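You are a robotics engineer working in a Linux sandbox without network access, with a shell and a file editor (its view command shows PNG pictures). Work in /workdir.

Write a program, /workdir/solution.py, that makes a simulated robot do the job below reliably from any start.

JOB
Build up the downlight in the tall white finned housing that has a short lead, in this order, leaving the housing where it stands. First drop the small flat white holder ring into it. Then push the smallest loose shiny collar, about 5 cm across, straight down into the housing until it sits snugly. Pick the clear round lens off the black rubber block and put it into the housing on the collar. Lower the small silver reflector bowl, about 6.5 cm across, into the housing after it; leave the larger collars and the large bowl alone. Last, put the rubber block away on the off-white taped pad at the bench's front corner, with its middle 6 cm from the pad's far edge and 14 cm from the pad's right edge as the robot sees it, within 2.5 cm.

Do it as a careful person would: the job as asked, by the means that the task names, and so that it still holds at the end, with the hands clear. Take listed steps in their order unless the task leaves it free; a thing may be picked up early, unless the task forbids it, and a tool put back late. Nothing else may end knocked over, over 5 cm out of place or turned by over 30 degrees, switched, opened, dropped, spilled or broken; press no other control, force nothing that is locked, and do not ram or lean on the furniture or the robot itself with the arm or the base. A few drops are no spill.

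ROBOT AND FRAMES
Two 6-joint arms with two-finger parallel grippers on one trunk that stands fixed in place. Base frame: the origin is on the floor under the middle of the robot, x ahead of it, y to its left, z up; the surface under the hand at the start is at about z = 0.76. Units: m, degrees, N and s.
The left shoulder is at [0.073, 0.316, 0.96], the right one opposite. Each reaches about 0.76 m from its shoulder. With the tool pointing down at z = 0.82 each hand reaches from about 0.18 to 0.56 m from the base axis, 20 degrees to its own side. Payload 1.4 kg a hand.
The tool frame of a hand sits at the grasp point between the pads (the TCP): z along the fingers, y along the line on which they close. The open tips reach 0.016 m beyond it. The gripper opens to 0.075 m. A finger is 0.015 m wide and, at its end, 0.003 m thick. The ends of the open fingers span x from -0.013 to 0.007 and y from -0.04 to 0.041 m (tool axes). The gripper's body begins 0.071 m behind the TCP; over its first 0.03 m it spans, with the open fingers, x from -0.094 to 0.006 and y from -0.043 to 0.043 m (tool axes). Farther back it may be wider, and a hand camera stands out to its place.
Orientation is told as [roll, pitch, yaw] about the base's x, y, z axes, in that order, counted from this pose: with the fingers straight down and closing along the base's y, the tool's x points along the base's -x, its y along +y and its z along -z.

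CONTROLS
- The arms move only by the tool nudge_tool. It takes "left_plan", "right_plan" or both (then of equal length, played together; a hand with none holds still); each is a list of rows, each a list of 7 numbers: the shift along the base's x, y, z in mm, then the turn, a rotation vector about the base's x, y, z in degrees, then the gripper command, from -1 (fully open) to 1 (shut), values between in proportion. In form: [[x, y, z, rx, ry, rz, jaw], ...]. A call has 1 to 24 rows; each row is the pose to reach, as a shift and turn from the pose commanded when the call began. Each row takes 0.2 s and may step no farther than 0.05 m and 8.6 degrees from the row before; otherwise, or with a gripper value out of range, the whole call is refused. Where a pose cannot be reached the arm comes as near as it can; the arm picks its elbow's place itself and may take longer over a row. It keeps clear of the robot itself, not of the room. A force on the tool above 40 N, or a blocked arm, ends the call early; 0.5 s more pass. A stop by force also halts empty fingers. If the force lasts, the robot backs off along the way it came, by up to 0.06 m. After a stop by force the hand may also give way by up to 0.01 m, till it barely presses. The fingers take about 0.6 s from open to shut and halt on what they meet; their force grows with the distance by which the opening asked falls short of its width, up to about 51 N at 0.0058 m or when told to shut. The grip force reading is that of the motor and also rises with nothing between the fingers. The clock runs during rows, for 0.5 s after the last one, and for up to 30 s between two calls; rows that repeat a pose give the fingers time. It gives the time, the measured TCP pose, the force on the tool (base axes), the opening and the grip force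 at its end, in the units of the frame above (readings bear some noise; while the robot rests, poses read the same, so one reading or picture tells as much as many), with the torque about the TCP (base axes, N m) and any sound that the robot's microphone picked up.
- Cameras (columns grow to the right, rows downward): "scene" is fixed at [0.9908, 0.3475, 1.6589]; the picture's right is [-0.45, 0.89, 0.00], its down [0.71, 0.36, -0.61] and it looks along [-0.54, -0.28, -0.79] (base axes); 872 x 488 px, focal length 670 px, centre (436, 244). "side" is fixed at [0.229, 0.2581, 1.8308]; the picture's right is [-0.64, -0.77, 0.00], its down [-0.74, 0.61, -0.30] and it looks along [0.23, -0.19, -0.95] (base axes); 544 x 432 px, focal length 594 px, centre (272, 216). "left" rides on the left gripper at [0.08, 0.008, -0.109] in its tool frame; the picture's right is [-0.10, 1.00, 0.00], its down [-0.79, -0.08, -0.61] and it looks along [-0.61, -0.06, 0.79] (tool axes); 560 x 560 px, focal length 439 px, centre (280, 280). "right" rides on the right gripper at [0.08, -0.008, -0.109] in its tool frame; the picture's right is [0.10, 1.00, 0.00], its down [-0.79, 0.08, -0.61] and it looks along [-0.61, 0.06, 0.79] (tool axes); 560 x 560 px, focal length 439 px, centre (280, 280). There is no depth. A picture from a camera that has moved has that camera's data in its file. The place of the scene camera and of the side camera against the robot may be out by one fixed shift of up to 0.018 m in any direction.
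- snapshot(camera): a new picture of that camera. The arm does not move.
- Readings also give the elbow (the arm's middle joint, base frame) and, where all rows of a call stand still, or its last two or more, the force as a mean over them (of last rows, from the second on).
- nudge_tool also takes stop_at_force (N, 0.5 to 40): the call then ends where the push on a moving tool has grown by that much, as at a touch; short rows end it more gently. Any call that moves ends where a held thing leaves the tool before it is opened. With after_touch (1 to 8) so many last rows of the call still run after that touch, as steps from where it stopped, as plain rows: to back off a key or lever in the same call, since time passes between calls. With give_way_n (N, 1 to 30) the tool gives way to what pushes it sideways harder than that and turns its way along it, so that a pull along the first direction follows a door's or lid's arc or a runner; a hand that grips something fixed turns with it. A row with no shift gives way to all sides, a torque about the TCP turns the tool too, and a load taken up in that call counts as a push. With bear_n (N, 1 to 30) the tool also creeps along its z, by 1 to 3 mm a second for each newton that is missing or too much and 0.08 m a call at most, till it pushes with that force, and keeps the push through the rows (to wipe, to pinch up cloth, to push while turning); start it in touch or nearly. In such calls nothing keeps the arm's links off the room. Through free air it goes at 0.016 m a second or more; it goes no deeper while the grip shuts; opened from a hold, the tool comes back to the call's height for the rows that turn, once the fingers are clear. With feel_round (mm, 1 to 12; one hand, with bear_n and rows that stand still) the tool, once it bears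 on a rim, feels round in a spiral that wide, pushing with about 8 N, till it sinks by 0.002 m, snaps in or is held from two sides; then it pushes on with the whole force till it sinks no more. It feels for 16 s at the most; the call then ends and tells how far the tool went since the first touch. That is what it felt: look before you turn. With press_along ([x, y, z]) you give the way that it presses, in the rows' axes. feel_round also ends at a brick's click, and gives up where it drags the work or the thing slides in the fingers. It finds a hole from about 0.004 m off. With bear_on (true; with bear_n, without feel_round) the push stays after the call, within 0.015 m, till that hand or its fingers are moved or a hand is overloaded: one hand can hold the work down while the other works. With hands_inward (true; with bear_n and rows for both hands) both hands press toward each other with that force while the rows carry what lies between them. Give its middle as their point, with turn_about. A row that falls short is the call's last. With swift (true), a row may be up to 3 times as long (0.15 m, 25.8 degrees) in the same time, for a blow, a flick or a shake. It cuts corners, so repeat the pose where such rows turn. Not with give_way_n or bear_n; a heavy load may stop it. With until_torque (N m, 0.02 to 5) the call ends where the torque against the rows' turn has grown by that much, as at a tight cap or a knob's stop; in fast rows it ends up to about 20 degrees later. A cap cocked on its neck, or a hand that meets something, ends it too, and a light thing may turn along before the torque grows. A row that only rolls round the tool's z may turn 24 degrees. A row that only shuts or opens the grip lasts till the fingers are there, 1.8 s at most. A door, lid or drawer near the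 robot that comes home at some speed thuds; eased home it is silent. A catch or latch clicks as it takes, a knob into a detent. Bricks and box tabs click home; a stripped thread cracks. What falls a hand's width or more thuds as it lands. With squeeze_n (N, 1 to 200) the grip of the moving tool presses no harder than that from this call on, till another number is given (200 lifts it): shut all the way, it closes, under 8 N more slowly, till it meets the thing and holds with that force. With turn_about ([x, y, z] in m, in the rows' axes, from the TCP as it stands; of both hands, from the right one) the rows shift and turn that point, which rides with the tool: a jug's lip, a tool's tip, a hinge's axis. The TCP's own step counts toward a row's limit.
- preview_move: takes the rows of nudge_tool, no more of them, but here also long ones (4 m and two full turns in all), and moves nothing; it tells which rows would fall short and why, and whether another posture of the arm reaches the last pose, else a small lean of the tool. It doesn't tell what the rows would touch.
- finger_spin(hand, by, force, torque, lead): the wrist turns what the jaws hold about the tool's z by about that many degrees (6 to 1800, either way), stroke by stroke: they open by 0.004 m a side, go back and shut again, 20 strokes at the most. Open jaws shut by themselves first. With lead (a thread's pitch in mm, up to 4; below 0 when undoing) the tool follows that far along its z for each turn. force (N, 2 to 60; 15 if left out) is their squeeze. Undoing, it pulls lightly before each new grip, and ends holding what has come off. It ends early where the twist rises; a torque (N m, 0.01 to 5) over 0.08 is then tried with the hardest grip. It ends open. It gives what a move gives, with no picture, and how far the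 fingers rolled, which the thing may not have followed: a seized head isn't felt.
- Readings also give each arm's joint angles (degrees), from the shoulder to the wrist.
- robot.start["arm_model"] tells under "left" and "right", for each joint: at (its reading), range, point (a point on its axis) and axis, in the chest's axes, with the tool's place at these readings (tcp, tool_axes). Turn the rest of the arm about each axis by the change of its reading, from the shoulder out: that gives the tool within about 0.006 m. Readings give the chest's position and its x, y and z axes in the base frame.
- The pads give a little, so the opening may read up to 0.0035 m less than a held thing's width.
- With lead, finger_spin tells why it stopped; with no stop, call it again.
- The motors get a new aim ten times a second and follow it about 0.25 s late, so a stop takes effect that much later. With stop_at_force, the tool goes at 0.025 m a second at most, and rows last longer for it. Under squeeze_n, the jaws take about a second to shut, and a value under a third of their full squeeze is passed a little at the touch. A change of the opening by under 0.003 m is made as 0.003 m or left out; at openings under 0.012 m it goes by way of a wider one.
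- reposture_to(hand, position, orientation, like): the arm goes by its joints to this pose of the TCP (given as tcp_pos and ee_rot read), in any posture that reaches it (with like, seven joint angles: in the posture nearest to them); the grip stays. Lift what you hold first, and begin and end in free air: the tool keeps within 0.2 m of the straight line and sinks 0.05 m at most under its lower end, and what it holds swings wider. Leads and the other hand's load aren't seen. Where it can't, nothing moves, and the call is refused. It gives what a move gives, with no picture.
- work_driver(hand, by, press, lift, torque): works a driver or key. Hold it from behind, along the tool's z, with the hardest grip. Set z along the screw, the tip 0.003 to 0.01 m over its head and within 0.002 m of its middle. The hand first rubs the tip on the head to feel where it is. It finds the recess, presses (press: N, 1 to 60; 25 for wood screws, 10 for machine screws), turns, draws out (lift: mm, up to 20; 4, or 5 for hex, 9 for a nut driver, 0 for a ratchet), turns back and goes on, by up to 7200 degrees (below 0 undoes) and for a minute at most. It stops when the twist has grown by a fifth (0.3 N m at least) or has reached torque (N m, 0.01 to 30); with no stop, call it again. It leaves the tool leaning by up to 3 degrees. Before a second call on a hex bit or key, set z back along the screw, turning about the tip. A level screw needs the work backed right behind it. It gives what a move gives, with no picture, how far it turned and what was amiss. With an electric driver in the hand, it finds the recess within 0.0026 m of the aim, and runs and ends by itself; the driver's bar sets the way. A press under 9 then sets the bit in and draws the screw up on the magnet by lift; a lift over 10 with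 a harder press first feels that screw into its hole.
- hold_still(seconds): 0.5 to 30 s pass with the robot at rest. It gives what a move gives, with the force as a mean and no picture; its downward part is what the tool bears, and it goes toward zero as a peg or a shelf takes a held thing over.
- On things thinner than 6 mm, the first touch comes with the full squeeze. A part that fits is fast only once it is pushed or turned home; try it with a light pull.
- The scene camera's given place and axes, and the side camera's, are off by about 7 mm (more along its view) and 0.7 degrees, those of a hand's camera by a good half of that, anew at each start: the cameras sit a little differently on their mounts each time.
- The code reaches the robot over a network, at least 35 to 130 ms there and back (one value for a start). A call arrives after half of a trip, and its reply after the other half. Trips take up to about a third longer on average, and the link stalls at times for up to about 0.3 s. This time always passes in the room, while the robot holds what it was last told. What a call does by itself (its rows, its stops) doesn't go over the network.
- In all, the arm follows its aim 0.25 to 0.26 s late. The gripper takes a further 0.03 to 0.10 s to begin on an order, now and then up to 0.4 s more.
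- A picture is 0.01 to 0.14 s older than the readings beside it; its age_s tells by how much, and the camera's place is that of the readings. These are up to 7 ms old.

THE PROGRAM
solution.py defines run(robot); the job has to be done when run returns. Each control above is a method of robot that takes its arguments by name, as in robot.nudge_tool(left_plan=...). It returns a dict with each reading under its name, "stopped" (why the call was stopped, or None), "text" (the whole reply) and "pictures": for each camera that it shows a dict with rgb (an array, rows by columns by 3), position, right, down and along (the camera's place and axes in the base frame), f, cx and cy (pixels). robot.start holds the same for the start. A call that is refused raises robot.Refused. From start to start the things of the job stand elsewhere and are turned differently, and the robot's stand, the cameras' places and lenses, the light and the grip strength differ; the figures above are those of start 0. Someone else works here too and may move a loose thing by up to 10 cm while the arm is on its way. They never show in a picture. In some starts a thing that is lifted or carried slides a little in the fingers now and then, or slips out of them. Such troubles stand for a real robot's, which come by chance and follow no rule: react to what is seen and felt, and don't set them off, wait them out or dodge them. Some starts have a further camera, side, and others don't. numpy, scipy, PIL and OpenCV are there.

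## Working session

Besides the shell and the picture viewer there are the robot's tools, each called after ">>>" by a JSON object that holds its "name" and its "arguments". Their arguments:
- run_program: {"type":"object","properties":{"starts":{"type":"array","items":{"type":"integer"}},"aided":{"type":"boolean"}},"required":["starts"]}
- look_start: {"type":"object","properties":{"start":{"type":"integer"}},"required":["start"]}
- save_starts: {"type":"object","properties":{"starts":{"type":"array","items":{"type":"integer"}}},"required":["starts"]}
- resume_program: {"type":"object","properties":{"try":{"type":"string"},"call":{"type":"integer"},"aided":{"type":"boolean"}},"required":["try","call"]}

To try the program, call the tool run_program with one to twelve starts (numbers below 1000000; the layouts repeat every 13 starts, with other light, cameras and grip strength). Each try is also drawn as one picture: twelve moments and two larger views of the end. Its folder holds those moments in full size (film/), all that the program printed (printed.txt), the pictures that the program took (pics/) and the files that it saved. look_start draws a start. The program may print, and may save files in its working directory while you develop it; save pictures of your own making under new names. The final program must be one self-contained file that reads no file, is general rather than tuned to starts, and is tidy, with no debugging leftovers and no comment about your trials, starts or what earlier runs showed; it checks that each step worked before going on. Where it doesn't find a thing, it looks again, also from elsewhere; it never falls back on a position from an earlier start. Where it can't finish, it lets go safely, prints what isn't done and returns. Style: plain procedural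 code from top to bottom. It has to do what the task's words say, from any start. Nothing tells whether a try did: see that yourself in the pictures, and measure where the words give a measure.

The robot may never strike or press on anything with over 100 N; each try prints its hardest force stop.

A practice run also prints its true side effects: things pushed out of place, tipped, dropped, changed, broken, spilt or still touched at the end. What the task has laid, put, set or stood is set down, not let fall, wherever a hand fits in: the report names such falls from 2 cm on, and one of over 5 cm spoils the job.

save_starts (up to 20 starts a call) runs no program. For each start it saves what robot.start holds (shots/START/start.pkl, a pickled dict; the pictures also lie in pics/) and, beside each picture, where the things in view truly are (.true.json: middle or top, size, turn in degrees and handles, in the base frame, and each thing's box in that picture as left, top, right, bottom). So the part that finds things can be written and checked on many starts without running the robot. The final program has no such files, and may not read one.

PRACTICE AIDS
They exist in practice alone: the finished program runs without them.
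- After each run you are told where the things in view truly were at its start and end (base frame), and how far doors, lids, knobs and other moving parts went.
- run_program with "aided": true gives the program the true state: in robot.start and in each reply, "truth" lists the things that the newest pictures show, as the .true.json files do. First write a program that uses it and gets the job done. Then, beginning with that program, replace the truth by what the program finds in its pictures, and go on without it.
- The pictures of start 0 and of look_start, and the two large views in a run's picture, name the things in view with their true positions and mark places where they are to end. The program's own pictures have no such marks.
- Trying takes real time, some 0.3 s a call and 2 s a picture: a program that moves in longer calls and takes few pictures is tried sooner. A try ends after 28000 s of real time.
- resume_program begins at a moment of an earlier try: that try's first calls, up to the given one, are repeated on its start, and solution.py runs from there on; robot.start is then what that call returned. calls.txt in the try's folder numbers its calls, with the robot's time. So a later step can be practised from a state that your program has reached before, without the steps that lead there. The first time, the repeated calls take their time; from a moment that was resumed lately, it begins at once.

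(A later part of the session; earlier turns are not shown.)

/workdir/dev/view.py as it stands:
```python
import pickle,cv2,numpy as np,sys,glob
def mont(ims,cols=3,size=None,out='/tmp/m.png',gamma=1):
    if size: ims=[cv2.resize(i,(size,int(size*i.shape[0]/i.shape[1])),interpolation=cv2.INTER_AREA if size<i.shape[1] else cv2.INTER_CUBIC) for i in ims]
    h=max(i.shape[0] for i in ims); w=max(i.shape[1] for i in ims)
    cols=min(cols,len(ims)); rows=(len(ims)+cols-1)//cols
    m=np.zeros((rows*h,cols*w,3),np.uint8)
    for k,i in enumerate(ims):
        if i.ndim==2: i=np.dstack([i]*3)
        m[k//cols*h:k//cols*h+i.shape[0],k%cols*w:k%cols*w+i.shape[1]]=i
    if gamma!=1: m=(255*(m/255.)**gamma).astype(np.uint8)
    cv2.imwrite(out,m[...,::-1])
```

```bash
cd /workdir; cat dev/p2.py
```

```text
# ---------------------------------------------------------------- the arms

def new_arm(robot, side):
    """lean: how the hand truly stands against its reading. mount: where its camera truly sits."""
    arm = dict(robot=robot, side=side, model=robot.start["arm_model"][side], reply=robot.start,
               chest=np.array(robot.start["chest position"]), lean=np.eye(3), mount=np.zeros(3), calibrated=False,
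               lag=np.array([LAG, LAG]), way=np.zeros(6), load=None)
    view, (position, rotation) = as_view(robot.start["pictures"][side]), read_pose(arm)
    arm.update(shoulder=arm["chest"] + arm["model"]["point"][0], aim=joint_angles(arm),
               camera=(view["axes"] @ (position - view["position"]), view["axes"] @ rotation))
    return arm


def reading(arm, name):
    return np.array(arm["reply"][arm["side"] + "_" + name], float)


def read_pose(arm):
    return reading(arm, "tcp_pos"), Rotation.from_euler("xyz", reading(arm, "ee_rot"), degrees=True).as_matrix()


def tip_pose(arm):
    position, rotation = read_pose(arm)
    rotation = arm["lean"] @ rotation
    return position + rotation @ TIP, rotation


def bearing(arm, point):
    return np.degrees(np.arctan2(point[1] - arm["shoulder"][1], point[0] - arm["shoulder"][0]))


def forward(arm, angles):
    """The TCP's position and rotation at these joint angles, and the Jacobian."""
    model = arm["model"]
    rotation, shift, axes, points = np.eye(3), arm["chest"], [], []
    for angle, j in zip(angles, JOINTS):
        axis, point = np.array(model["axis"][j]) / np.linalg.norm(model["axis"][j]), np.array(model["point"][j])
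        axes.append(rotation @ axis)
        points.append(rotation @ point + shift)
        rotation = rotation @ turn(axis * (angle - model["at"][j]))
        shift = points[-1] - rotation @ point
    position = rotation @ model["tcp"] + shift
    jacobian = np.vstack([np.cross(axes, position - np.array(points)).T, np.array(axes).T])
    return position, rotation @ np.array(model["tool_axes"]).T @ TOOL_DOWN, jacobian


def inverse(arm, tip, rotation):
    """The joint angles that come nearest to a pose of the fingertips, and whether they reach it."""
    position, rotation = tip - rotation @ TIP, arm["lean"].T @ rotation
    limits = np.array(arm["model"]["range"])[JOINTS] + [2.0, -2.0]
    limits[2, 0] = 24.0
    angles = np.array([bearing(arm, tip) * (1 if arm["side"] == "right" else -1), 40, 70, 50, 90, 0])
    for _ in range(30):
        at, facing, jacobian = forward(arm, angles)
        error = np.r_[position - at, 0.05 * np.radians(turn_between(facing, rotation))]
        jacobian[3:] *= 0.05
        free = np.ones(6, bool)
        for _ in range(2):
            step = np.zeros(6)
            step[free] = np.degrees(np.linalg.lstsq(jacobian[:, free], error, rcond=1e-4)[0])
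            free &= ~((angles <= limits[:, 0]) & (step < 0) | (angles >= limits[:, 1]) & (step > 0))
        if np.abs(step).max() < 0.002:
            break
        angles = np.clip(angles + step * min(1.0, 25 / np.abs(step).max()), *limits.T)
    return angles, np.linalg.norm(error) < 5e-5


def joint_angles(arm):
    """The joint readings, refined by the finer reading of the pose."""
    rounded = reading(arm, "joint angles")[JOINTS]
    at, facing, jacobian = forward(arm, rounded)
    position, rotation = read_pose(arm)
    error = np.r_[(position - at) / 1e-4, np.radians(turn_between(facing, rotation)) / 6e-4]
    jacobian = np.radians(jacobian) / np.repeat([1e-4, 6e-4], 3)[:, None]
    return rounded + np.linalg.solve(jacobian.T @ jacobian + np.eye(6) / 0.04 ** 2, jacobian.T @ error)


def drive(arm, aim):
    """Sets the joints' aims. A move that is stopped, by a knock or by a thing slipping out, raises RuntimeError."""
    position, rotation, _ = forward(arm, aim)
    arm["reply"] = arm["robot"].reposture_to(
        hand=arm["side"], position=position.tolist(), like=np.insert(aim, 2, 0.0).tolist(),
        orientation=Rotation.from_matrix(rotation).as_euler("xyz", degrees=True).tolist())
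    arm["aim"] = joint_angles(arm) if arm["reply"]["stopped"] else aim
    if arm["reply"]["stopped"]:
        raise RuntimeError(arm["reply"]["stopped"])


def shift_joints(arm, change, fine=False):
    """Turns the joints, aiming each beyond its goal by the lag that its friction has shown so far.

    In a fine move the wrist's joints, which follow closely, just have their aims shifted.
    """
    angles = joint_angles(arm)
    way = np.sign(change) * (np.abs(change) > 0.03)
    entry = (way > 0).astype(int), np.arange(6)
    scale = np.array([1, level_distance(forward(arm, angles + change)[0], arm["shoulder"]) / 0.5, 1, 1, 1, 1])
    aim = np.where(fine & (PLAY > 0), arm["aim"] + change + PLAY * (way - arm["way"]) / 2,
                   angles + change + way * arm["lag"][entry] * scale)
    drive(arm, np.where(way == 0, arm["aim"], aim))
    shown = (arm["aim"] - joint_angles(arm)) * way / scale
    moved = ((joint_angles(arm) - angles) * way > 0.3) & (shown < LAG + 0.55)
    arm["lag"][entry] += 0.25 * moved * (np.maximum(shown, 0) - arm["lag"][entry])
    arm["way"] = np.where(way == 0, arm["way"], way)


def move(arm, tip, rotation):
    shift_joints(arm, inverse(arm, tip, rotation)[0] - joint_angles(arm))


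def relax(arm):
    """Takes off any push by aiming the joints at where they are."""
    drive(arm, joint_angles(arm))
    arm["way"] = np.zeros(6)


def levers(arm):
    """How far the fingertips go for a radian of each joint."""
    position, _, jacobian = forward(arm, joint_angles(arm))
    return jacobian[:3] + np.cross(jacobian[3:].T, tip_pose(arm)[0] - position).T


def trim(arm, miss):
    """A short move by the wrist alone. The shoulder joins in only where the height is to change."""
    lever, joints, change = levers(arm), [3, 4, 1] if miss[2] else [3, 4], np.zeros(6)
    change[joints] = np.linalg.solve(lever[:len(joints), joints], miss[:len(joints)])
    change *= np.abs(change) * np.linalg.norm(lever, axis=0) > 0.0004
    shift_joints(arm, np.degrees(change), fine=True)


def settle(arm, tip, within, tries=4):
    """Trims the fingertips' place. Returns how far they stay above it, as they do when something bears them."""
    for _ in range(tries):
        miss = tip - tip_pose(arm)[0]
        miss[2] *= abs(miss[2]) > 0.002
        if np.linalg.norm(miss) < within:
            break
        trim(arm, miss)
    return tip_pose(arm)[0][2] - tip[2]


def push_down(arm, force):
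    """Aims the soft joints so that their torques add up to a push straight down at the fingertips."""
    torques = -force * levers(arm)[2]
    drive(arm, joint_angles(arm) + torques / STIFFNESS + np.sign(torques) * np.minimum(LAG, np.abs(torques)))


def rise(arm, height=TRAVEL):
    tip, rotation = tip_pose(arm)
    if tip[2] < height - 0.008:
        move(arm, tip * FLAT + height * UP, rotation)


def travel(arm, tip, rotation):
    """Goes to a pose by way of a height that clears everything on the bench."""
    rise(arm)
    start, facing = tip_pose(arm)
    end, swing = tip * FLAT + max(tip[2], TRAVEL) * UP, turn_between(facing, rotation)
    legs = int(max(np.linalg.norm(end - start) / (0.08 if arm["load"] else 0.16), np.linalg.norm(swing) / 60)) + 1
    for share in np.arange(1, legs + 1) / legs:
        move(arm, start + share * (end - start), turn(share * swing) @ facing)
    if tip[2] < TRAVEL:
        move(arm, tip, rotation)


def rest(arm, shoulder):
    """Folds the arm up over its shoulder, clear of the work and of the cameras' view of it."""
    rise(arm, TRAVEL + 0.03)
    drive(arm, np.array([shoulder, -28, 100, 85, 90, 0]))


def set_gap(arm, gap, **options):
    jaw = float(np.clip(1 - 2 * gap / FULL_GAP, -1, 1))
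    arm["reply"] = arm["robot"].nudge_tool(**{arm["side"] + "_plan": [[0] * 6 + [jaw]] * 4}, **options)


def least_tilt(arm, point, least=23):
    """How far the fingers must point outward to work at a point. At 23 degrees their wedge stands symmetric."""
    yaw = bearing(arm, point)
    beyond = point + turn([0, 0, yaw]) @ [0.004, 0, 0.04]
    return next((tilt for tilt in range(least, 48, 2) if inverse(arm, beyond, attitude(yaw, tilt))[1]), 48)


def look_at(arm, point, into=False):
    """Brings a point into the hand camera's view; into rolls the camera round to look straight down a bore."""
    roll, sight = (108, [0.001, 0.067, -0.073]) if into else (0, [0.03, 0.0, -0.15])
    for tilt in range(12 if into else 0, 50, 3):
        rotation = attitude(bearing(arm, point), tilt) @ turn([0, 0, roll])
        if inverse(arm, point - rotation @ sight, rotation)[1]:
            break
    travel(arm, point - rotation @ sight, rotation)
```

```bash
cd /workdir; cat dev/p3.py
```

```text
# ---------------------------------------------------------------- pictures

def as_view(picture):
    grey = cv2.GaussianBlur(np.asarray(picture["rgb"], np.float32).mean(2), (0, 0), 0.8)
    return dict(grey=grey, slopes=np.gradient(grey)[::-1], free=np.ones(grey.shape, np.uint8), f=picture["f"],
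                centre=np.array([picture["cx"], picture["cy"]]) - 0.5, position=np.array(picture["position"], float),
                axes=np.array([picture["right"], picture["down"], picture["along"]], float))


def project(view, points):
    local = (points - view["position"]) @ view["axes"].T
    return view["centre"] + view["f"] * local[..., :2] / np.maximum(local[..., 2:], 1e-3)


def sample(image, pixels):
    return map_coordinates(image, [pixels[..., 1], pixels[..., 0]], order=1, mode="constant")


def cover(view, points, margin=5):
    """Marks the part of the picture that the hull of the points takes up as hidden."""
    hull = cv2.convexHull(np.clip(project(view, points), -3000, 3000).astype(np.int32))
    cv2.fillConvexPoly(view["free"], hull, 0)
    cv2.polylines(view["free"], [hull], True, 0, 2 * margin)


def hide(view, name, top):
    """Returns the view without what the thing takes up in it."""
    view, thing = dict(view, free=view["free"].copy()), THINGS[name]
    cover(view, np.vstack([top + (thing["radius"] + 0.0015) * ring_of(16) - drop * UP for drop in (0, thing["height"])]), 2)
    return view


def hand_view(arm):
    """A picture from the hand, with the camera's pose corrected and the gripper masked."""
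    view = as_view(arm["robot"].snapshot(camera=arm["side"])["pictures"][arm["side"]])
    position, rotation = view["position"] + view["axes"].T @ arm["camera"][0], view["axes"].T @ arm["camera"][1]
    tool = arm["lean"] @ rotation @ TOOL_DOWN
    view["position"] = position + arm["lean"] @ (view["position"] - position) + tool @ arm["mount"]
    view["axes"] = view["axes"] @ arm["lean"].T
    view.update(tcp=position, tool=tool, gap=float(reading(arm, "finger_gap")))
    for side in (-1, 1):
        for k in range(len(FINGER) - 1):
            cover(view, position + finger_corners(FINGER[k:k + 2], view["gap"], side) @ tool.T)
    cover(view, position + box([-0.094, 0.007], [-0.07, 0.07], [-0.052, -0.1]) @ tool.T)
    return view


def normals(view, points, tangents, outward):
    pixels = project(view, points)
    along = project(view, points + 1e-4 * tangents) - pixels
    across = np.stack([along[:, 1], -along[:, 0]], 1) / (np.linalg.norm(along, axis=1)[:, None] + 1e-12)
    side = np.sum(across * (project(view, points + 1e-4 * outward) - pixels), 1)
    return pixels, across * np.sign(side)[:, None]


def nearest_edges(view, pixels, across, polarity, reach):
    """Looks along each normal for the nearest edge that runs the right way. Returns the edges and their strength."""
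    offsets = np.arange(-reach - 0.25, reach + 0.3, 0.25)
    places = pixels[:, None] + offsets[:, None] * across[:, None]
    x, y = (sample(slope, places) for slope in view["slopes"])
    slope, skew = x * across[:, :1] + y * across[:, 1:], np.abs(x * across[:, 1:] - y * across[:, :1])
    slope = np.where(polarity[:, None] == 0, np.abs(slope), slope * polarity[:, None])
    before, peak, after = slope[:, :-2], slope[:, 1:-1], slope[:, 2:]
    strength = peak * (peak >= before) * (peak > after) * (skew[:, 1:-1] < 0.4 * peak)
    best = np.arange(len(pixels)), np.argmax(np.sqrt(np.clip(strength, 0, 12)) * np.exp(-(offsets[1:-1] / reach) ** 2), 1)
    fine = 0.5 * (before - after)[best] / np.minimum((before - 2 * peak + after)[best], -1e-6)
    return pixels + (offsets[1:-1][best[1]] + 0.25 * np.clip(fine, -1, 1))[:, None] * across, strength[best]


def fit_edges(view, outline, guess, spread, reaches, slack=1.0):
    """Fits outline(values) -> (points, tangents, outward, polarity, visible) to the picture's edges.

    Returns the values and the share of the visible outline that lies on an edge.
    """
    values = np.array(guess, float)
    for reach in reaches:
        points, tangents, outward, polarity, visible = outline(values)
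        pixels, across = normals(view, points, tangents, outward)
        seen = visible & (sample(view["free"], pixels) > 0)
        edges, strength = nearest_edges(view, pixels, across, polarity, reach)
        weight, scale = seen * np.clip(strength / 4 - 0.25, 0, 1), max(0.35, reach / 5)
        slopes = np.array([np.sum((project(view, outline(values + 0.01 * step)[0]) - pixels) * across, 1)
                           for step in np.diag(spread)]).T / 0.01
        miss, change = np.sum((pixels - edges) * across, 1), np.zeros(len(values))
        for _ in range(5):
            robust = weight / (1 + ((miss + slopes @ change) / scale) ** 2) / (3 * scale) ** 2
            change = np.linalg.solve(slopes.T @ (slopes * robust[:, None]) + np.eye(len(values)),
                                     -slopes.T @ (robust * miss) - (values - guess) / spread)
        values = values + spread * change
    good = seen & (strength > 2) & (np.abs(miss + slopes @ change) < slack)
    return values, good.sum() / max(seen.sum(), 0.4 * visible.sum(), 1)


def best_fit(view, outline, starts, shifts, spread):
    """Tries each start of an outline at every shift, and fits the few that match the picture's edges best."""
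    x, y = view["slopes"]
    steep = np.hypot(x, y) + 1e-3
    strong, disc = np.clip(steep / 3 - 0.33, 0, 1) * view["free"], cv2.getStructuringElement(cv2.MORPH_ELLIPSE, (5, 5))
    facing = np.array([cv2.dilate(strong * np.clip(((x * a + y * b) / steep - 0.87) / 0.1, 0, 1), disc)
                       for a, b, _ in ring_of(16).tolist()])
    matches = []
    for start in starts:
        points, tangents, outward, polarity, visible = outline(start)
        keep = np.flatnonzero(visible)[::2]
        across = normals(view, points, tangents, outward)[1][keep] * np.where(polarity[keep] < 0, -1, 1)[:, None]
        way = np.round(np.arctan2(across[:, 1], across[:, 0]) * 8 / np.pi).astype(int) % 16
        pixels = np.clip(np.round(project(view, points[keep] + shifts[:, None])), 0, np.array(x.shape[::-1]) - 1).astype(int)
        scores = np.maximum(*(facing[k, pixels[..., 1], pixels[..., 0]]
                              for k in (way, (way + 8 * (polarity[keep] == 0)) % 16))).mean(1)
        matches += [(scores[k], np.r_[start[:3] + shifts[k], start[3:]]) for k in np.argsort(-scores)[:3]]
    starts = [start for _, start in sorted(matches, key=lambda match: -match[0])[:5]]
    return max((fit_edges(view, outline, start, spread, (5, 4, 3, 2, 2)) for start in starts), key=lambda fit: fit[1])


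def calibrate_mount(arm, view):
    """Finds where the hand's camera sits from the outline of the open fingers."""
    rows = []
    for side in (-1, 1):
        corners = np.array([(-0.019, 0, -0.004), (0.001, 0, 0.016), (0.007, 0, 0.016), (0.007, 0.0025, 0.016),
                            (0.007, 0.0066, -0.004)])
        corners = (corners + [0, view["gap"] / 2, 0]) * [1, side, 1]
        outward = [(0, -side, 0), (0, -side, 0), (0, 0, 1), (0, side, 0)]
        for a, b, out, count in zip(corners, corners[1:], outward, (14, 4, 4, 14)):
            rows += [(a + (b - a) * (k + 0.5) / count, (b - a) / np.linalg.norm(b - a), out) for k in range(count)]
    points, tangents, outward = (np.array(column) @ view["tool"].T for column in zip(*rows))
    ones = np.ones(len(points))

    def outline(shift):
        return view["tcp"] + points + shift, tangents, outward, ones, ones > 0

    view = dict(view, free=np.ones_like(view["free"]))
    side = np.arange(-12, 13) * 0.001
    shift, quality = best_fit(view, outline, [np.zeros(3)], box(side, side, side[::3]) @ view["axes"], np.full(3, 0.01))
    if quality > 0.6:
        arm["mount"] = arm["mount"] - view["tool"].T @ shift
    return quality > 0.6


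def round_outline(view, name):
    """The circles of a round thing as a function of (place, tilt about x and y, unused yaw)."""
    thing, spokes = THINGS[name], ring_of(72)
    local = np.vstack([radius * spokes + height * UP for radius, height, _ in thing["circles"]])
    outward = np.vstack([spokes] * len(thing["circles"]))
    tangents = np.cross(UP, outward)
    polarity = np.repeat([circle[2] for circle in thing["circles"]], len(spokes))

    def outline(values):
        rotation = turn([values[3], values[4], 0])
        points = values[:3] + local @ rotation.T
        rays, visible = (view["position"] - points) @ rotation, np.ones(len(local), bool)
        for height, radius in thing.get("solid", []):
            passing = local + rays * ((height - local[:, 2]) / rays[:, 2])[:, None]
            visible &= (height <= local[:, 2]) | (np.hypot(*passing.T[:2]) > radius + 0.001)
        return points, tangents @ rotation.T, outward @ rotation.T, polarity, visible

    return outline


def block_outline(view):
    """The silhouette of the block as a function of (place, tilt about x and y, yaw)."""
    rows = []
    for along, first, second in (np.roll(np.eye(3), k, 0) for k in range(3)):
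        for a, b in ((first, second), (first, -second), (-first, second), (-first, -second)):
            rows += [((a + b + share * along) * (BLOCK - 0.001) / 2 - BLOCK * UP / 2, along, a, b)
                     for share in np.linspace(-0.85, 0.85, int(along @ BLOCK / 0.0025))]
    columns = [np.array(column) for column in zip(*rows)]

    def outline(values):
        rotation = turn([values[3], values[4], 0]) @ turn([0, 0, values[5]])
        local, tangents, a, b = (column @ rotation.T for column in columns)
        rays = view["position"] - values[:3] - local
        return values[:3] + local, tangents, a + b, np.ones(len(a)), np.sum(rays * a, 1) * np.sum(rays * b, 1) < 0

    return outline


def outline_of(view, name):
    return block_outline(view) if name == "block" else round_outline(view, name)


def as_found(values, quality):
    """A fitted thing: its place, its tilt, its yaw and how much of its outline fits."""
    return dict(top=values[:3], tilt=np.r_[values[3:5], 0], yaw=values[5], quality=quality)


def measure_standing(view, name, guess, span, depth=0.016, tilt=3.0):
    """Fits a thing that stands about level, within span of a guess along the bench and depth along the line of sight."""
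    sight = guess - view["position"]
    pitch = 3.5 * np.linalg.norm(sight) / view["f"]
    side = np.arange(-round(span / pitch), round(span / pitch) + 1) * pitch
    along = np.arange(-round(depth / 0.008), round(depth / 0.008) + 1) * 0.008
    shifts = box(side, side, along) @ np.vstack([np.eye(3)[:2], sight / np.linalg.norm(sight)])
    starts = [np.r_[guess, 0, 0, yaw] for yaw in (range(-90, 90, 6) if name == "block" else [0])]
    spread = np.array([0.02, 0.02, max(depth, 0.0003), tilt, tilt, 10])
    return as_found(*best_fit(view, outline_of(view, name), starts, shifts, spread))


def measure_held(view, name, guess, axis, enough):
    """Fits a thing in the fingers. Unless enough of it fits as before, it has slid along the pads or swung between them."""
    closing, outline = view["tool"][:, 1], outline_of(view, name)
    yaw = np.degrees(np.arctan2(-closing[0], closing[1]))
    sight = (view["position"] - guess) / np.linalg.norm(view["position"] - guess)
    axes = [turn(swing * closing) @ axis for swing in range(-28, 29, 4)]
    before, *starts = (np.r_[guess, turn_onto(UP, a)[:2], yaw] for a in [axis] + [a for a in axes if a @ sight > 0.25])
    quality = fit_edges(view, outline, before, np.array([1e-4, 1e-4, 1e-4, 0.2, 0.2, 3]), (2, 2), 1.5)[1]
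    if quality > enough or not starts:
        return as_found(before, quality)
    side = np.arange(-9, 10) * 0.001
    shifts = box(side, [0], side) @ view["tool"].T
    return as_found(*best_fit(view, outline, starts, shifts, np.array([0.002, 0.002, 0.002, 3, 3, 3])))


def top_view(view, image, low, size, height, cell):
    """The picture as seen from straight above, for things at the given height."""
    x, y = np.mgrid[:size[0], :size[1]] * cell
    pixels = project(view, np.stack([x + low[0], y + low[1], np.full(x.shape, height)], -1)).astype(np.float32)
    return cv2.remap(image, pixels[..., 0], pixels[..., 1], cv2.INTER_LINEAR)


def search(view, name, top, low, high, cell=0.0015):
    """Places between two corners where the picture looks like the thing, as (score, place), the best first."""
    size, layers, total = tuple(int(n) for n in (np.subtract(high, low) / cell)), {}, 0
    fineness = cell * view["f"] / (view["position"][2] - top)
    grey = cv2.GaussianBlur(view["grey"], (0, 0), max(0.1, 0.3 * fineness))
    for cue, radius, height, width, weight in THINGS[name]["looks"]:
        if height not in layers:
            light = cv2.GaussianBlur(np.log(top_view(view, grey, low, size, top + height, cell) + 15), (0, 0), 0.6)
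            free = cv2.erode(top_view(view, view["free"], low, size, top + height, cell), np.ones((5, 5)))
            dark = np.minimum((cv2.morphologyEx(light, cv2.MORPH_CLOSE, np.ones((47, 47))) - light) / 0.4, 1)
            layers[height] = dark, np.array(np.gradient(light)), free.astype(np.float32)
        dark, slopes, free = layers[height]
        half = int((radius + 3 * width) / cell) + 2
        spokes = np.mgrid[-half:half + 1, -half:half + 1].astype(np.float32)
        length = np.maximum(np.hypot(*spokes), 1e-3)
        band = np.exp(-0.5 * ((length * cell - radius) / width) ** 2)
        band /= band.sum()
        steep = np.hypot(*slopes)
        pairs = dict(edge=zip(slopes / np.maximum(steep, 0.05), band * spokes / length),
                     busy=[(np.minimum(steep / 0.08, 1), band)], dark=[(dark, band)])[cue]
        share = cv2.filter2D(free, -1, band, borderType=cv2.BORDER_CONSTANT)
        value = sum(cv2.filter2D(image * free, -1, kernel, borderType=cv2.BORDER_CONSTANT) for image, kernel in pairs)
        total = total + np.where(share > 0.35, weight * value / np.maximum(share, 0.7 if cue == "edge" else 0.1), -9)
    peaks = np.argwhere((total == maximum_filter(total, 25)) & (total > 0.45))
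    return sorted(((float(total[tuple(peak)]), np.r_[low + peak * cell, top]) for peak in peaks), key=lambda p: -p[0])


def pad_goal(view):
    """Where the block belongs as this picture has it, from the pad's far and right edges; None if they don't show."""
    low, size, cell = np.array([0.05, -0.65]), (190, 250), 0.004
    free = top_view(view, view["free"], low, size, PAD_TOP, cell).astype(np.float32)
    light = np.log(top_view(view, view["grey"], low, size, PAD_TOP, cell) + 15)
    light = np.clip(light - np.median(light[free > 0]), -0.1, 0.5) * free
    grid, matches = np.moveaxis(np.mgrid[-60:61, -60:61] * cell, 0, -1), []
    for yaw in range(-30, 31, 5):
        beyond = (np.abs(grid @ turn([0, 0, yaw])[:2, :2]) - PAD / 2).max(-1)
        inner, outer = (beyond < 0) & (beyond > -0.04), (beyond > 0) & (beyond < 0.03)
        score = cv2.filter2D(light, -1, (inner / inner.sum() - outer / outer.sum()).astype(np.float32))
        matches.append((score.max(), *(low + cell * np.array(np.unravel_index(score.argmax(), size))), yaw))
    score, *guess = max(matches)
    shares = np.linspace(-0.9, 0.9, 50)[:, None]
    outward = np.repeat([[1.0, 0, 0], [0, -1.0, 0], [0, 1.0, 0]], len(shares), 0)
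    tangents = np.cross(UP, outward)
    unit = outward + np.vstack([shares] * 3) * tangents

    def outline(values):
        rotation = turn([0, 0, values[2]])
        points = np.r_[values[:2], PAD_TOP] + unit * np.r_[PAD[0], values[3], 0] / 2 @ rotation.T
        return points, tangents @ rotation.T, outward @ rotation.T, -np.ones(len(unit)), np.ones(len(unit), bool)

    values, quality = fit_edges(view, outline, np.r_[guess, PAD[1]], np.array([0.02, 0.02, 5, 0.015]), (8, 6, 4, 3, 2), 1.5)
    if score < 0.12 or quality < 0.45:
        return None
    return np.r_[values[:2], PAD_TOP] + turn([0, 0, values[2]]) @ ([PAD[0] / 2, -values[3] / 2, 0] + FROM_PAD_EDGES)
```

```bash
cd /workdir; cat dev/p4.py
```

```text
# ---------------------------------------------------------------- finding things

def fixed_views(site):
    """New pictures from the fixed cameras, shifted to agree with what the hand has measured."""
    views = {}
    for camera, shift in site["shifts"].items():
        views[camera] = as_view(site["robot"].snapshot(camera=camera)["pictures"][camera])
        views[camera]["position"] += shift
    return views


def levels(name):
    """The heights at which the top of a loose thing can be."""
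    top = BENCH + THINGS[name]["height"]
    return [top + BLOCK[2], top] if name == "lens" else [top]


def survey(site, views):
    """Lists where each thing still on the bench may be, the likeliest place first, and notes the clear cases."""
    places, taken = {}, []
    for name in site["loose"]:
        hits = [hit for view in views for top in levels(name) for hit in search(view, name, top, *WORK_AREA)]
        places[name] = []
        for score, place in sorted(hits, key=lambda hit: -hit[0]):
            near = min(level_distance(place, site[side]["shoulder"]) for side in site["hands"][name]) < REACH
            if near and all(level_distance(place, other) > 0.035 for other in places[name] + taken):
                if score > 0.8 and not places[name]:
                    site["places"][name] = place
                    taken.append(place)
                places[name].append(place)
    return places


def confirm(arm, view, name, guess, span, level=True, enough=0.62):
    """Measures a standing thing from the hand. As it stands level, its seeming tilt tells how the hand leans."""
    found = measure_standing(view, name, guess, span, tilt=4.0 if level else 1.5)
    correction = turn(-found["tilt"])
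    found["top"] = view["tcp"] + correction @ (found["top"] - view["tcp"])
    if found["quality"] < enough or min(abs(found["top"][2] - top) for top in levels(name)) > 0.028:
        return None
    if level:
        arm["lean"] = correction @ arm["lean"]
    return found


def bench_view(arm):
    """The hand's picture without what it holds."""
    view = hand_view(arm)
    if not arm["calibrated"] and view["gap"] > 0.05 and not arm["load"]:
        arm["calibrated"] = calibrate_mount(arm, view)
        view = hand_view(arm) if arm["calibrated"] else view
    return hide(view, arm["load"]["name"], load_top(arm)) if arm["load"] else view


def locate(arm, site, name):
    """Finds a thing on the bench, moving the hand to one outlook after another till it shows. None if it doesn't."""
    for outlook in OUTLOOKS:
        if outlook:
            look_at(arm, arm["shoulder"] * FLAT + turn([0, 0, outlook[0] * arm["inward"]]) @ [outlook[1], 0, BENCH + 0.1])
        views = list(fixed_views(site).values()) + ([bench_view(arm)] if outlook else [])
        for place in survey(site, views)[name][:2]:
            if level_distance(place, arm["shoulder"]) > REACH:
                continue
            look_at(arm, place)
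            view = bench_view(arm)
            hits = sorted((hit for top in levels(name) for hit in search(view, name, top, place[:2] - 0.17, place[:2] + 0.17)),
                          key=lambda hit: -hit[0])
            for guess, span in [(near, 0.006) for _, near in hits[:2]] + [(place, 0.035)]:
                found = confirm(arm, view, name, guess, span, level=name == "housing")
                if found:
                    site["places"][name] = found["top"]
                    return found
    return None


def register(site, housing):
    """Shifts the fixed cameras so that they see the housing where the hand has measured it."""
    for camera, view in fixed_views(site).items():
        hits = search(view, "housing", levels("housing")[0], housing[:2] - 0.11, housing[:2] + 0.11)
        if hits and level_distance(hits[0][1], housing) < 0.05:
            site["shifts"][camera] = site["shifts"][camera] + (housing - hits[0][1]) * FLAT


# ---------------------------------------------------------------- picking up and setting down

def grip_attitude(arm, site, name, top, yaw, tilt, swings):
    """The attitude nearest to the wished one that the arm reaches and that keeps the hand off the other things."""
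    depth, gap = THINGS[name]["grip"][:2]
    others = [(site["places"][other], THINGS[other]["radius"]) for other in site["loose"]
              if other != name and other in site["places"]]
    options = []
    for swing in swings:
        for change in (0, -6, 6, -12, 12, 18):
            rotation = attitude(yaw + swing, tilt + change)
            points = top - depth * UP + hand_points(gap, rotation)
            room = min([np.maximum(np.hypot(*(points - place).T[:2]) - radius, points[:, 2] - place[2] - 0.008).min()
                        for place, radius in others] + [1.0])
            options.append((abs(swing) / 30 + abs(change) / 4 + max(0, 0.012 - room) * 800, rotation))
    for _, rotation in sorted(options, key=lambda option: option[0]):
        if inverse(arm, top + 0.036 * UP, rotation)[1] and inverse(arm, top - depth * UP, rotation)[1]:
            return rotation
    raise RuntimeError(f"the {name} is out of reach")


def holds(arm, name):
    return abs(reading(arm, "finger_gap") - THINGS[name]["grip"][3]) < 0.0033


def load_top(arm):
    tip, rotation = tip_pose(arm)
    return tip + rotation @ arm["load"]["offset"]


def see_load(arm, view, enough=0.5):
    """Measures how the held thing sits in the fingers: its top and its axis, both in the hand's frame."""
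    load, (tip, rotation) = arm["load"], tip_pose(arm)
    if not holds(arm, load["name"]):
        raise RuntimeError(f"the {load['name']} is no longer in the fingers")
    found = measure_held(view, load["name"], load_top(arm), rotation @ load["axis"], enough)
    if found["quality"] < 0.45:
        raise RuntimeError(f"the {load['name']} sits badly in the fingers")
    load.update(offset=rotation.T @ (found["top"] - tip), axis=rotation.T @ turn(found["tilt"]) @ UP)


def take(arm, site, name, found, tilt):
    """Picks a thing up, looking at it anew at each stage of the way down, and checks that it came along."""
    depth, entry, squeeze, _ = THINGS[name]["grip"]
    top, yaw, swings = found["top"], bearing(arm, found["top"]), (0, 20, -20, 40, -40, 65, -65, 90, -90)
    tilt = max(tilt, least_tilt(arm, top))
    if name == "block" or name == "lens" and top[2] > BENCH + BLOCK[2] / 2 + 0.003:
        if name == "lens":
            found = measure_standing(hide(bench_view(arm), "lens", top), "block", top - 0.003 * UP, 0.016, 0.004, 1.0)
        yaw, swings = yaw + (found["yaw"] - yaw + 90) % 180 - 90, (0, 12, -12)
    rotation = grip_attitude(arm, site, name, top, yaw, tilt, swings)
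    set_gap(arm, max(entry, 0.052))
    travel(arm, top + 0.036 * UP, rotation)
    for height, span in ((0.011, 0.025), (-depth, 0.008)):
        found = confirm(arm, bench_view(arm), name, top, span)
        if not found or not arm["calibrated"]:
            raise RuntimeError(f"the {name} is not to be seen under the hand")
        top = found["top"]
        if entry < 0.052 and height > 0:
            set_gap(arm, entry)
        move(arm, top + height * UP, rotation)
        settle(arm, top + height * UP, 0.002, tries=3)
    set_gap(arm, squeeze, squeeze_n=15)
    if not holds(arm, name):
        set_gap(arm, entry)
        raise RuntimeError(f"the fingers missed the {name}")
    tip, facing = tip_pose(arm)
    arm["load"] = dict(name=name, offset=facing.T @ (top - tip), axis=facing.T @ UP, origin=top, rotation=facing, tilt=tilt)
    move(arm, tip + 0.02 * UP, rotation)
    see_load(arm, hand_view(arm), enough=1.0)


def lower_till_borne(arm, tip, rotation):
    """Goes down to where the load should touch and on in small steps till it does, then takes the push off."""
    move(arm, tip + 0.005 * UP, rotation)
    settle(arm, tip + 0.005 * UP, 0.002, tries=2)
    for beyond in np.arange(0.006, 0.03, 0.005):
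        trim(arm, tip - beyond * UP - tip_pose(arm)[0])
        if tip_pose(arm)[0][2] - tip[2] + beyond > 0.006:
            break
    relax(arm)


def release(arm, gap):
    set_gap(arm, gap)
    arm["load"] = None


def set_down(arm, top, rotation):
    load = arm["load"]
    travel(arm, top + 0.03 * UP - rotation @ load["offset"], rotation)
    see_load(arm, hand_view(arm))
    lower_till_borne(arm, top - rotation @ load["offset"], rotation)
    release(arm, THINGS[load["name"]]["grip"][1])
    rise(arm)


def let_go(arm):
    """Frees the hand after a mishap: what it still holds goes back to where it was taken from.

    Returns where the hand was if its load had slipped out, else None.
    """
    load, lost_at = arm["load"], None
    arm["reply"] = arm["robot"].hold_still(seconds=1.5)
    try:
        if load and abs(reading(arm, "finger_gap") - THINGS[load["name"]]["grip"][2]) < 0.003:
            lost_at = tip_pose(arm)[0]
        elif load:
            tip = load["origin"] - load["rotation"] @ load["offset"]
            if level_distance(tip, tip_pose(arm)[0]) > 0.012:
                travel(arm, tip + 0.02 * UP, load["rotation"])
            lower_till_borne(arm, tip, load["rotation"])
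            release(arm, THINGS[load["name"]]["grip"][1])
    except (RuntimeError, arm["robot"].Refused) as trouble:
        print("while setting it back:", trouble)
    arm["load"] = None
    rise(arm)
    set_gap(arm, FULL_GAP)
    return lost_at


# ---------------------------------------------------------------- the housing

def depth_that_fits(gap, rotation):
    """How far under the rim the fingertips can go before the widening fingers touch the mouth."""
    points = hand_points(gap, rotation)
    radii = np.hypot(*points.T[:2])
    return points[(radii > MOUTH - 0.0025) & (radii < THINGS["housing"]["radius"] + 0.008), 2].min()


def waist(arm):
    """Where the held part is widest: the middle of its lowest circle."""
    load = arm["load"]
    return load_top(arm) + min(height for _, height, _ in THINGS[load["name"]]["circles"]) * tip_pose(arm)[1] @ load["axis"]


def see_rim(arm, site, view, span):
    """Measures the housing's rim anew. Returns whether it showed."""
    found = confirm(arm, view, "housing", site["places"]["housing"], span, enough=0.5)
    if found:
        site["places"]["housing"] = found["top"]
    return bool(found)


def line_up(arm, site, within):
    """Brings the held part level and centred just over the housing's mouth."""
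    load, rotation = arm["load"], None
    height = THINGS[load["name"]]["height"]
    for _ in range(12):
        if rotation is None:
            rim = site["places"]["housing"]
            rotation = usual = attitude(bearing(arm, rim), least_tilt(arm, rim, load["tilt"]))
            travel(arm, rim + (height + 0.016) * UP - rotation @ load["offset"], rotation)
        view = hand_view(arm)
        see_load(arm, view)
        if not see_rim(arm, site, hide(view, load["name"], load_top(arm)), 0.02):
            if not locate(arm, site, "housing"):
                raise RuntimeError("the housing is not to be seen")
            rotation = None
            continue
        tip, facing = tip_pose(arm)
        rim, righting = site["places"]["housing"], turn_onto(facing @ load["axis"], UP)
        miss = (rim - waist(arm)) * FLAT + (rim[2] + height + 0.004 - load_top(arm)[2]) * UP
        righted, askew = turn(righting) @ facing, np.linalg.norm(righting) / (2 if height < 0.01 else 1)
        if askew > 4 and np.linalg.norm(turn_between(usual, righted)) < 25 and inverse(arm, tip + 0.01 * UP, righted)[1]:
            rotation = righted
            move(arm, rim + (height + 0.01) * UP - rotation @ load["offset"], rotation)
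        elif askew > 8:
            raise RuntimeError(f"the {load['name']} hangs askew")
        elif np.linalg.norm(miss) > 0.009:
            move(arm, tip + miss, rotation)
        elif abs(miss[2]) > 0.0025:
            trim(arm, miss)
        elif np.hypot(*miss[:2]) > within:
            trim(arm, miss * FLAT)
        else:
            return
    raise RuntimeError(f"the {load['name']} would not line up with the housing")


def sink_loose(arm, site, aside):
    """Takes a part with play down to its seat, or as far as the fingers fit, and centres it there by the camera."""
    load, (tip, rotation) = arm["load"], tip_pose(arm)
    thing = THINGS[load["name"]]
    depth = min(thing["seat"] + (rotation @ load["offset"])[2], depth_that_fits(thing["loosen"], rotation))
    move(arm, tip * FLAT + (site["places"]["housing"][2] - depth + 0.003) * UP, rotation)
    for attempt in range(9):
        if not see_rim(arm, site, hand_view(arm), 0.008):
            return False
        rim = site["places"]["housing"]
        miss, above = (rim + aside - waist(arm)) * FLAT, tip_pose(arm)[0][2] - rim[2] + depth
        if not -0.002 < above < 0.004 + 0.0005 * attempt:
            trim(arm, miss - above * UP)
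        elif np.linalg.norm(miss) > 0.001 + 0.0002 * attempt:
            trim(arm, miss)
        else:
            return True
    return False


def sink_close(arm, site):
    """Takes a part that barely fits through the mouth in short steps, and down to its seat. Returns whether it got there."""
    load, tip = arm["load"], tip_pose(arm)[0]
    thing, over_rim = THINGS[load["name"]], load_top(arm)[2] - site["places"]["housing"][2]
    mouth, seat = tip - (over_rim - thing["height"]) * UP, tip - (over_rim + thing["seat"]) * UP
    for _ in range(3):
        if tip_pose(arm)[0][2] > mouth[2] - 0.003:
            trim(arm, mouth - 0.004 * UP - tip_pose(arm)[0])
    if tip_pose(arm)[0][2] > mouth[2] - 0.002 or not holds(arm, load["name"]):
        return False
    for goal in ((mouth + seat) / 2, seat + 0.001 * UP):
        trim(arm, goal - tip_pose(arm)[0])
    return settle(arm, seat + 0.001 * UP, 0.002, tries=2) < 0.005


def put_in(arm, site, name):
    """Takes the held part down into the housing, lets it go there and draws the fingers out."""
    for _ in range(5):
        line_up(arm, site, 0.001 if name == "reflector" else 0.0025)
        if sink_close(arm, site) if name == "reflector" else sink_loose(arm, site, site["aside"] * (name == "collar")):
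            if not holds(arm, name):
                raise RuntimeError(f"the {name} is no longer in the fingers")
            release(arm, THINGS[name]["loosen"])
            if name in ("ring", "collar"):
                set_gap(arm, 0.0)
            rise(arm, site["places"]["housing"][2] + 0.015)
            return
    raise RuntimeError(f"the {name} would not go into the housing")


def press_collar(arm, site, aside):
    """Pushes the collar straight down with the shut fingertips, as long as they stay on its top."""
    rim = site["places"]["housing"]
    rotation = attitude(bearing(arm, rim), least_tilt(arm, rim))
    travel(arm, rim + 0.012 * UP, rotation)
    for height, span in ((0.008, 0.02), (0.003, 0.008)):
        if not see_rim(arm, site, hand_view(arm), span):
            raise RuntimeError("the housing is not to be seen")
        top = site["places"]["housing"] + aside - THINGS["collar"]["seat"] * UP
        if height > 0.005:
            move(arm, top + height * UP, rotation)
        settle(arm, top + height * UP, 0.0015, tries=3)
    for force in PUSHES:
        push_down(arm, force)
        if level_distance(tip_pose(arm)[0], top) > 0.009:
            break
    relax(arm)
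    rise(arm, rim[2] + 0.015)


def look_inside(arm, site, name):
    """Looks down into the housing. Returns how far off the middle the part lies on its seat; None if it doesn't lie there."""
    for _ in range(2):
        look_at(arm, site["places"]["housing"], into=True)
        view = hand_view(arm)
        housing = measure_standing(view, "housing", site["places"]["housing"], 0.035)
        if housing["quality"] > 0.5:
            break
        if not locate(arm, site, "housing"):
            raise RuntimeError("the housing is not to be seen")
    axis = turn(housing["tilt"]) @ UP
    mouth = np.zeros_like(view["free"])
    cv2.fillConvexPoly(mouth, project(view, housing["top"] + MOUTH * ring_of(36)).astype(np.int32), 1)
    view["free"] &= mouth
    seat = housing["top"] - THINGS[name]["seat"] * axis
    part = measure_standing(view, name, seat, 0.009, depth=0.004)
    aside = turn(-housing["tilt"]) @ (part["top"] - seat)
    return aside * FLAT if part["quality"] > 0.45 and abs(aside[2]) < 0.007 else None


def build_in(arm, site, name):
    """Gets one part into the housing, starting over after a miss or a slip. Returns whether it lies there."""
    for _ in range(TRIES):
        try:
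            found = locate(arm, site, name)
            if not found:
                return False
            tilt = max(least_tilt(arm, site["places"]["housing"]), least_tilt(arm, found["top"]))
            take(arm, site, name, found, tilt)
            site["places"].pop(name)
            put_in(arm, site, name)
        except (RuntimeError, arm["robot"].Refused) as trouble:
            print(f"{name}: {trouble}")
            lost_at = let_go(arm)
            if lost_at is None or level_distance(lost_at, site["places"]["housing"]) > 0.06:
                continue
        aside = look_inside(arm, site, name)
        if aside is not None and name == "collar":
            set_gap(arm, 0.0)
            press_collar(arm, site, aside)
            aside = look_inside(arm, site, name)
        if aside is not None:
            site["aside"] = aside * min(1.0, 0.002 / (np.linalg.norm(aside) + 1e-9))
            site["loose"].remove(name)
            return True
    return False


# ---------------------------------------------------------------- the block

def block_and_goal(site, views):
    """The block's place and its goal on the pad, as the mean over the pictures that show both."""
    pairs = []
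    for view in views:
        goal = pad_goal(view)
        hits = [measure_standing(view, "block", place, 0.008, depth=0.0, tilt=0.01)
                for _, place in search(view, "block", levels("block")[0], *WORK_AREA)[:4]]
        best = max(hits, key=lambda hit: hit["quality"], default=dict(quality=0))
        if best["quality"] > 0.65 and goal is not None:
            pairs.append((best["top"], goal))
    return np.mean(pairs, 0) if pairs else None


def put_block_away(site):
    """Carries the block to the pad, measures where it has come to lie and moves it again till that is right."""
    left, right = site["left"], site["right"]
    site["loose"].append("block")
    rest(left, -30)
    for _ in range(TRIES):
        pair = block_and_goal(site, fixed_views(site).values())
        if pair is None:
            return False
        block, goal = pair
        if level_distance(block, goal) < 0.011:
            return True
        arm = left if least_tilt(left, goal) < 42 else right
        shoulder = -30 if arm is left else 40
        try:
            if arm is right and joint_angles(arm)[0] < 20:
                rest(arm, joint_angles(arm)[0])
                rest(arm, shoulder)
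            found = locate(arm, site, "block")
            if not found:
                return False
            tilt = max(least_tilt(arm, goal), least_tilt(arm, found["top"]))
            take(arm, site, "block", found, tilt)
            origin = arm["load"]["origin"]
            shift = origin - block if level_distance(origin, block) < 0.03 else (origin - block) * UP
            set_down(arm, goal + shift + BLOCK[2] * UP, attitude(bearing(arm, goal), tilt))
        except (RuntimeError, arm["robot"].Refused) as trouble:
            print(f"block: {trouble}")
            let_go(arm)
        rest(arm, shoulder)
    return False


# ---------------------------------------------------------------- the job

def run(robot):
    left, right = new_arm(robot, "left"), new_arm(robot, "right")
    left["inward"], right["inward"] = -1, 1
    site = dict(robot=robot, left=left, right=right, places={}, aside=np.zeros(3), loose=["housing", "ring", "reflector", "lens", "collar"],
                hands={name: ["left", "right"] if name == "block" else ["left"] for name in THINGS},
                shifts={camera: np.zeros(3) for camera in ("scene", "side") if camera in robot.start["pictures"]})
    to_do = PARTS + ["block"]
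    try:
        if tip_pose(right)[0][1] > -0.25:
            rest(right, joint_angles(right)[0])
        housing = locate(left, site, "housing")
        if housing:
            register(site, housing["top"])
            while to_do and (put_block_away(site) if to_do[0] == "block" else build_in(left, site, to_do[0])):
                to_do.pop(0)
    except (RuntimeError, robot.Refused) as trouble:
        print("stopped:", trouble)
    if to_do:
        for arm in (left, right):
            if arm["load"] or arm is left:
                let_go(arm)
        print("not done:", ", ".join(to_do))
    else:
        print("done")
```

```bash
cd /workdir; cat dev/hooks.py; cat dev/ed.py; cat dev/tr.sh; cat dev/lg.py
```

```text
# ======== development hooks
import pickle, time as _time, traceback
np.set_printoptions(precision=1,suppress=True,linewidth=200)
LOG=[]; _R={}
import builtins
_DBG=open('dbg.txt','w')
def print(*a):
    builtins.print(*a,file=_DBG,flush=True)
    if not str(a[0]).startswith((' ','>','<')): builtins.print(*[str(x)[:90] for x in a])
NM=dict(housing='downlight housing',ring='holder ring',collar='reflector collar',lens='lens',reflector='reflector',block='rubber block')
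_as_view=as_view
def as_view(picture):
    v=_as_view(picture); v['jpg']=cv2.imencode('.png',np.asarray(picture['rgb'],'u1'))[1]; v['id']=_R['n']=_R.get('n',0)+1; return v
def _logged(fn):
    f0=globals()[fn]
    def g(view,name,guess,*a,**k):
        f=f0(view,name,guess,*a,**k)
        import sys; who=sys._getframe(1).f_code.co_name
        t=_R.get('T',{}).get(NM[name]); e=''
        if t and t.get('foot_top_z'): e=(f['top']-np.r_[t['centre'][:2],t['foot_top_z'][0]+THINGS[name]['height']])*1e3
        print(f'   [{len(LOG)}] {who} {name}',f['top']*1e3,'d',(f['top']-guess)*1e3,'tilt',f['tilt'][:2],'yaw %.0f'%f['yaw'] if name=='block' else '','q %.2f'%f['quality'],'err',e)
        LOG.append(dict(tag=who+' '+name,name=name,fn=fn,found=dict(f),args=(guess,*a),kw=k,truth=_R.get('T'),call=_R['calls'],view={k:(np.packbits(v) if k=='free' else v) for k,v in view.items() if k not in('grey','slopes')}))
        return f
    globals()[fn]=g
_logged('measure_standing'); _logged('measure_held')
_drive=drive
def _state(arm,tag):
    T=_R.get('T',{}); h=T.get(NM['housing']); n=_R.get('part'); t=T.get(NM.get(n)); s=''
    if h: s+=' H %s t%s'%(np.array(h['centre'])*1e3,h.get('tilt'))
    if h and t: s+=' %s-H %s bot %.0f t%s'%(n[:3],(np.array(t['centre'])-h['centre'])[:2]*1e3,t['foot_top_z'][0]*1e3,t.get('tilt'))
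    print('      .',_R['calls'],tag,'tip',tip_pose(arm)[0]*1e3,'F',reading(arm,'wrist_force'),'gap %.1f/%.0f'%(reading(arm,'finger_gap')*1e3,reading(arm,'gripper_force')),s.replace('. ',' ').replace('.]',']'))
def drive(arm,aim):
    import sys; who=sys._getframe(2).f_code.co_name+'<'+sys._getframe(3).f_code.co_name
    if arm['load']: _R['part']=arm['load']['name']
    try: _drive(arm,aim)
    finally: _state(arm,who)
_set_gap=set_gap
def set_gap(arm,gap,**k):
    _set_gap(arm,gap,**k); _state(arm,'gap>%.1f'%(gap*1e3))
def _wrap(fn,after=None):
    f=globals()[fn]
    def g(*a,**k):
        arm=a[0] if 'side' in a[0] else a[0]['left']
        print(f"> {fn} {[x for x in a[1:] if isinstance(x,(str,int,float))]} t={arm['reply']['time']} call={_R['calls']}")
        try: r=f(*a,**k)
        except Exception as e:
            print('< raised',fn,repr(e)); raise
        if after: after(arm,a,r)
        return r
    globals()[fn]=g
def _tip(arm,a,r): print('<  tip',tip_pose(arm)[0]*1e3,'gap',reading(arm,'finger_gap')*1e3,'F',reading(arm,'wrist_force'),r if r is None or isinstance(r,(bool,np.bool_)) else r*1e3)
for _f in ('locate','take','put_in','let_go','set_down','build_in','put_block_away','line_up','sink_loose','sink_close'): _wrap(_f)
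for _f in ('press_collar','look_inside','lower_till_borne','calibrate_mount'): _wrap(_f,_tip)
_release=release
def release(arm,gap):
    load=arm['load']; print('  release',load['name'],'top',load_top(arm)*1e3,'off',tip_pose(arm)[1]@load['offset']*1e3); _truth(arm,load['name']); _release(arm,gap); _truth(arm,load['name'])
def _truth(arm,n):
    if 'truth' in arm['reply']:
        T={x['name']:x for x in arm['reply']['truth']}
        print('  TRUE',[(k,t['centre'],t.get('tilt'),t.get('foot_top_z')) for k in (n,'housing') for t in [T.get(NM[k])] if t])
_bg=block_and_goal
def block_and_goal(site,views):
    r=_bg(site,views); print('  block/goal',None if r is None else (r*1e3).ravel()); return r
class _Count:
    def __init__(s,r): s.r=r
    def __getattr__(s,k):
        a=getattr(s.r,k)
        if k in ('start','Refused'): return a
        def g(**kw):
            _R['calls']+=1; _R['pics']+=k=='snapshot'; o=a(**kw)
            if 'truth' in o: _R['T']={x['name']:x for x in o['truth']}
            if o['stopped']: print('  STOPPED',k,o['stopped'],o['text'][-200:].replace('\n',' | ') if 0 else '')
            for l in o['text'].split('\n'):
                if 'sound' in l.lower() or 'click' in l or 'thud' in l: print('  SOUND',l[:150])
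            if kw.get('bear_n'): print('  bear',o['left_tcp_pos'],o['left_wrist_force'],o['stopped'],[l for l in o['text'].split('\n') if not l.startswith(('left','right','chest','time','truth'))])
            return o
        return g
_run=run
def run(robot):
    _R.update(calls=0,pics=0); t=_time.time()
    try: _run(_Count(robot))
    finally:
        pickle.dump(LOG,open('log.pkl','wb'))
        print('calls',_R['calls'],'pics',_R['pics'],'real %.0f s'%(_time.time()-t),'cpu %.0f'%_time.process_time())
class Ed:
    def __init__(s,f): s.f='/workdir/dev/'+f; s.s=open(s.f).read()
    def rep(s,a,b):
        assert s.s.count(a)>=1,a
        s.s=s.s.replace(a,b); return s
    def sub(s,a,b,new):
        i=s.s.index(a); j=s.s.index(b,i+1) if b else len(s.s); s.s=s.s[:i]+new+s.s[j:]; return s
    def save(s): open(s.f,'w').write(s.s)
# usage: tr.sh run start from-pattern lines [nth]
awk -v p="$3" -v n="${5:-1}" 'index($0,p){c++} c>=n{print}' /workdir/runs/$(printf %03d $1)_start$2/dbg.txt | head -$4 | sed 's/^ *//; s/  */ /g; s/\[ /[/g' | cut -c1-${W:-190}
import sys; sys.path.insert(0,'/workdir/dev')
from view import *
import full
from full import *
np.set_printoptions(precision=2,suppress=True,linewidth=200)
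_C={}
def logs(run):
    if run not in _C: _C[run]=pickle.load(open(glob.glob('/workdir/runs/%03d_start%s'%(int(str(run).split('.')[0]),(str(run)+'.*').split('.')[1]))[0]+'/log.pkl','rb'))
    return _C[run]
def unpack(l):
    v=dict(l['view']); rgb=cv2.imdecode(v['jpg'],1); v['rgb']=rgb
    v['grey']=cv2.GaussianBlur(rgb.astype('f4').mean(2),(0,0),.8)
    v['slopes']=np.gradient(v['grey'])[::-1]
    v['free']=np.unpackbits(v['free'])[:rgb.shape[0]*rgb.shape[1]].reshape(rgb.shape[:2])
    return v
def draw(l,half=110,K=1.8,found=None,dots=True,gamma=.8,mask=False,v=None):
    v=v or unpack(l); f=found or l['found']; name=l['name']
    im=(255*(v['rgb']/255.)**gamma).astype('u1')
    if mask: im[v['free']==0,2]=160
    c=project(v,f['top']); 
    if half is None: c=np.array(im.shape[1::-1])/2; half=max(im.shape)/2
    M=np.array([[K,0,K*(half-c[0])],[0,K,K*(half-c[1])]]); n=int(2*half*K)
    im=cv2.warpAffine(im,M,(n,n),flags=cv2.INTER_CUBIC)
    if dots:
        o=(block_outline(v) if name=='block' else round_outline(v,name))(np.r_[f['top'],f['tilt'][:2],f['yaw']])
        for u in project(v,o[0][o[4]][::2])@M[:,:2].T+M[:,2]: cv2.circle(im,(int(round(u[0])),int(round(u[1]))),1,(255,0,0),-1)
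    cv2.putText(im,'%s q%.2f'%(l.get('lab',l['tag']),f['quality']),(4,14),0,.45,(255,255,0),1)
    return im
if __name__=='__main__':
    kw=eval(sys.argv[2]) if len(sys.argv)>2 else {}
    cols=kw.pop('cols',3); ims=[]
    for part in sys.argv[1].split():
        r,idx=part.split(':'); L=logs(r)
        for i in eval('['+idx+']'):
            L[i]['lab']=f"{r}:{i} "+L[i]['tag'][-22:]; ims.append(draw(L[i],**kw))
    mont(ims,cols=cols)
```

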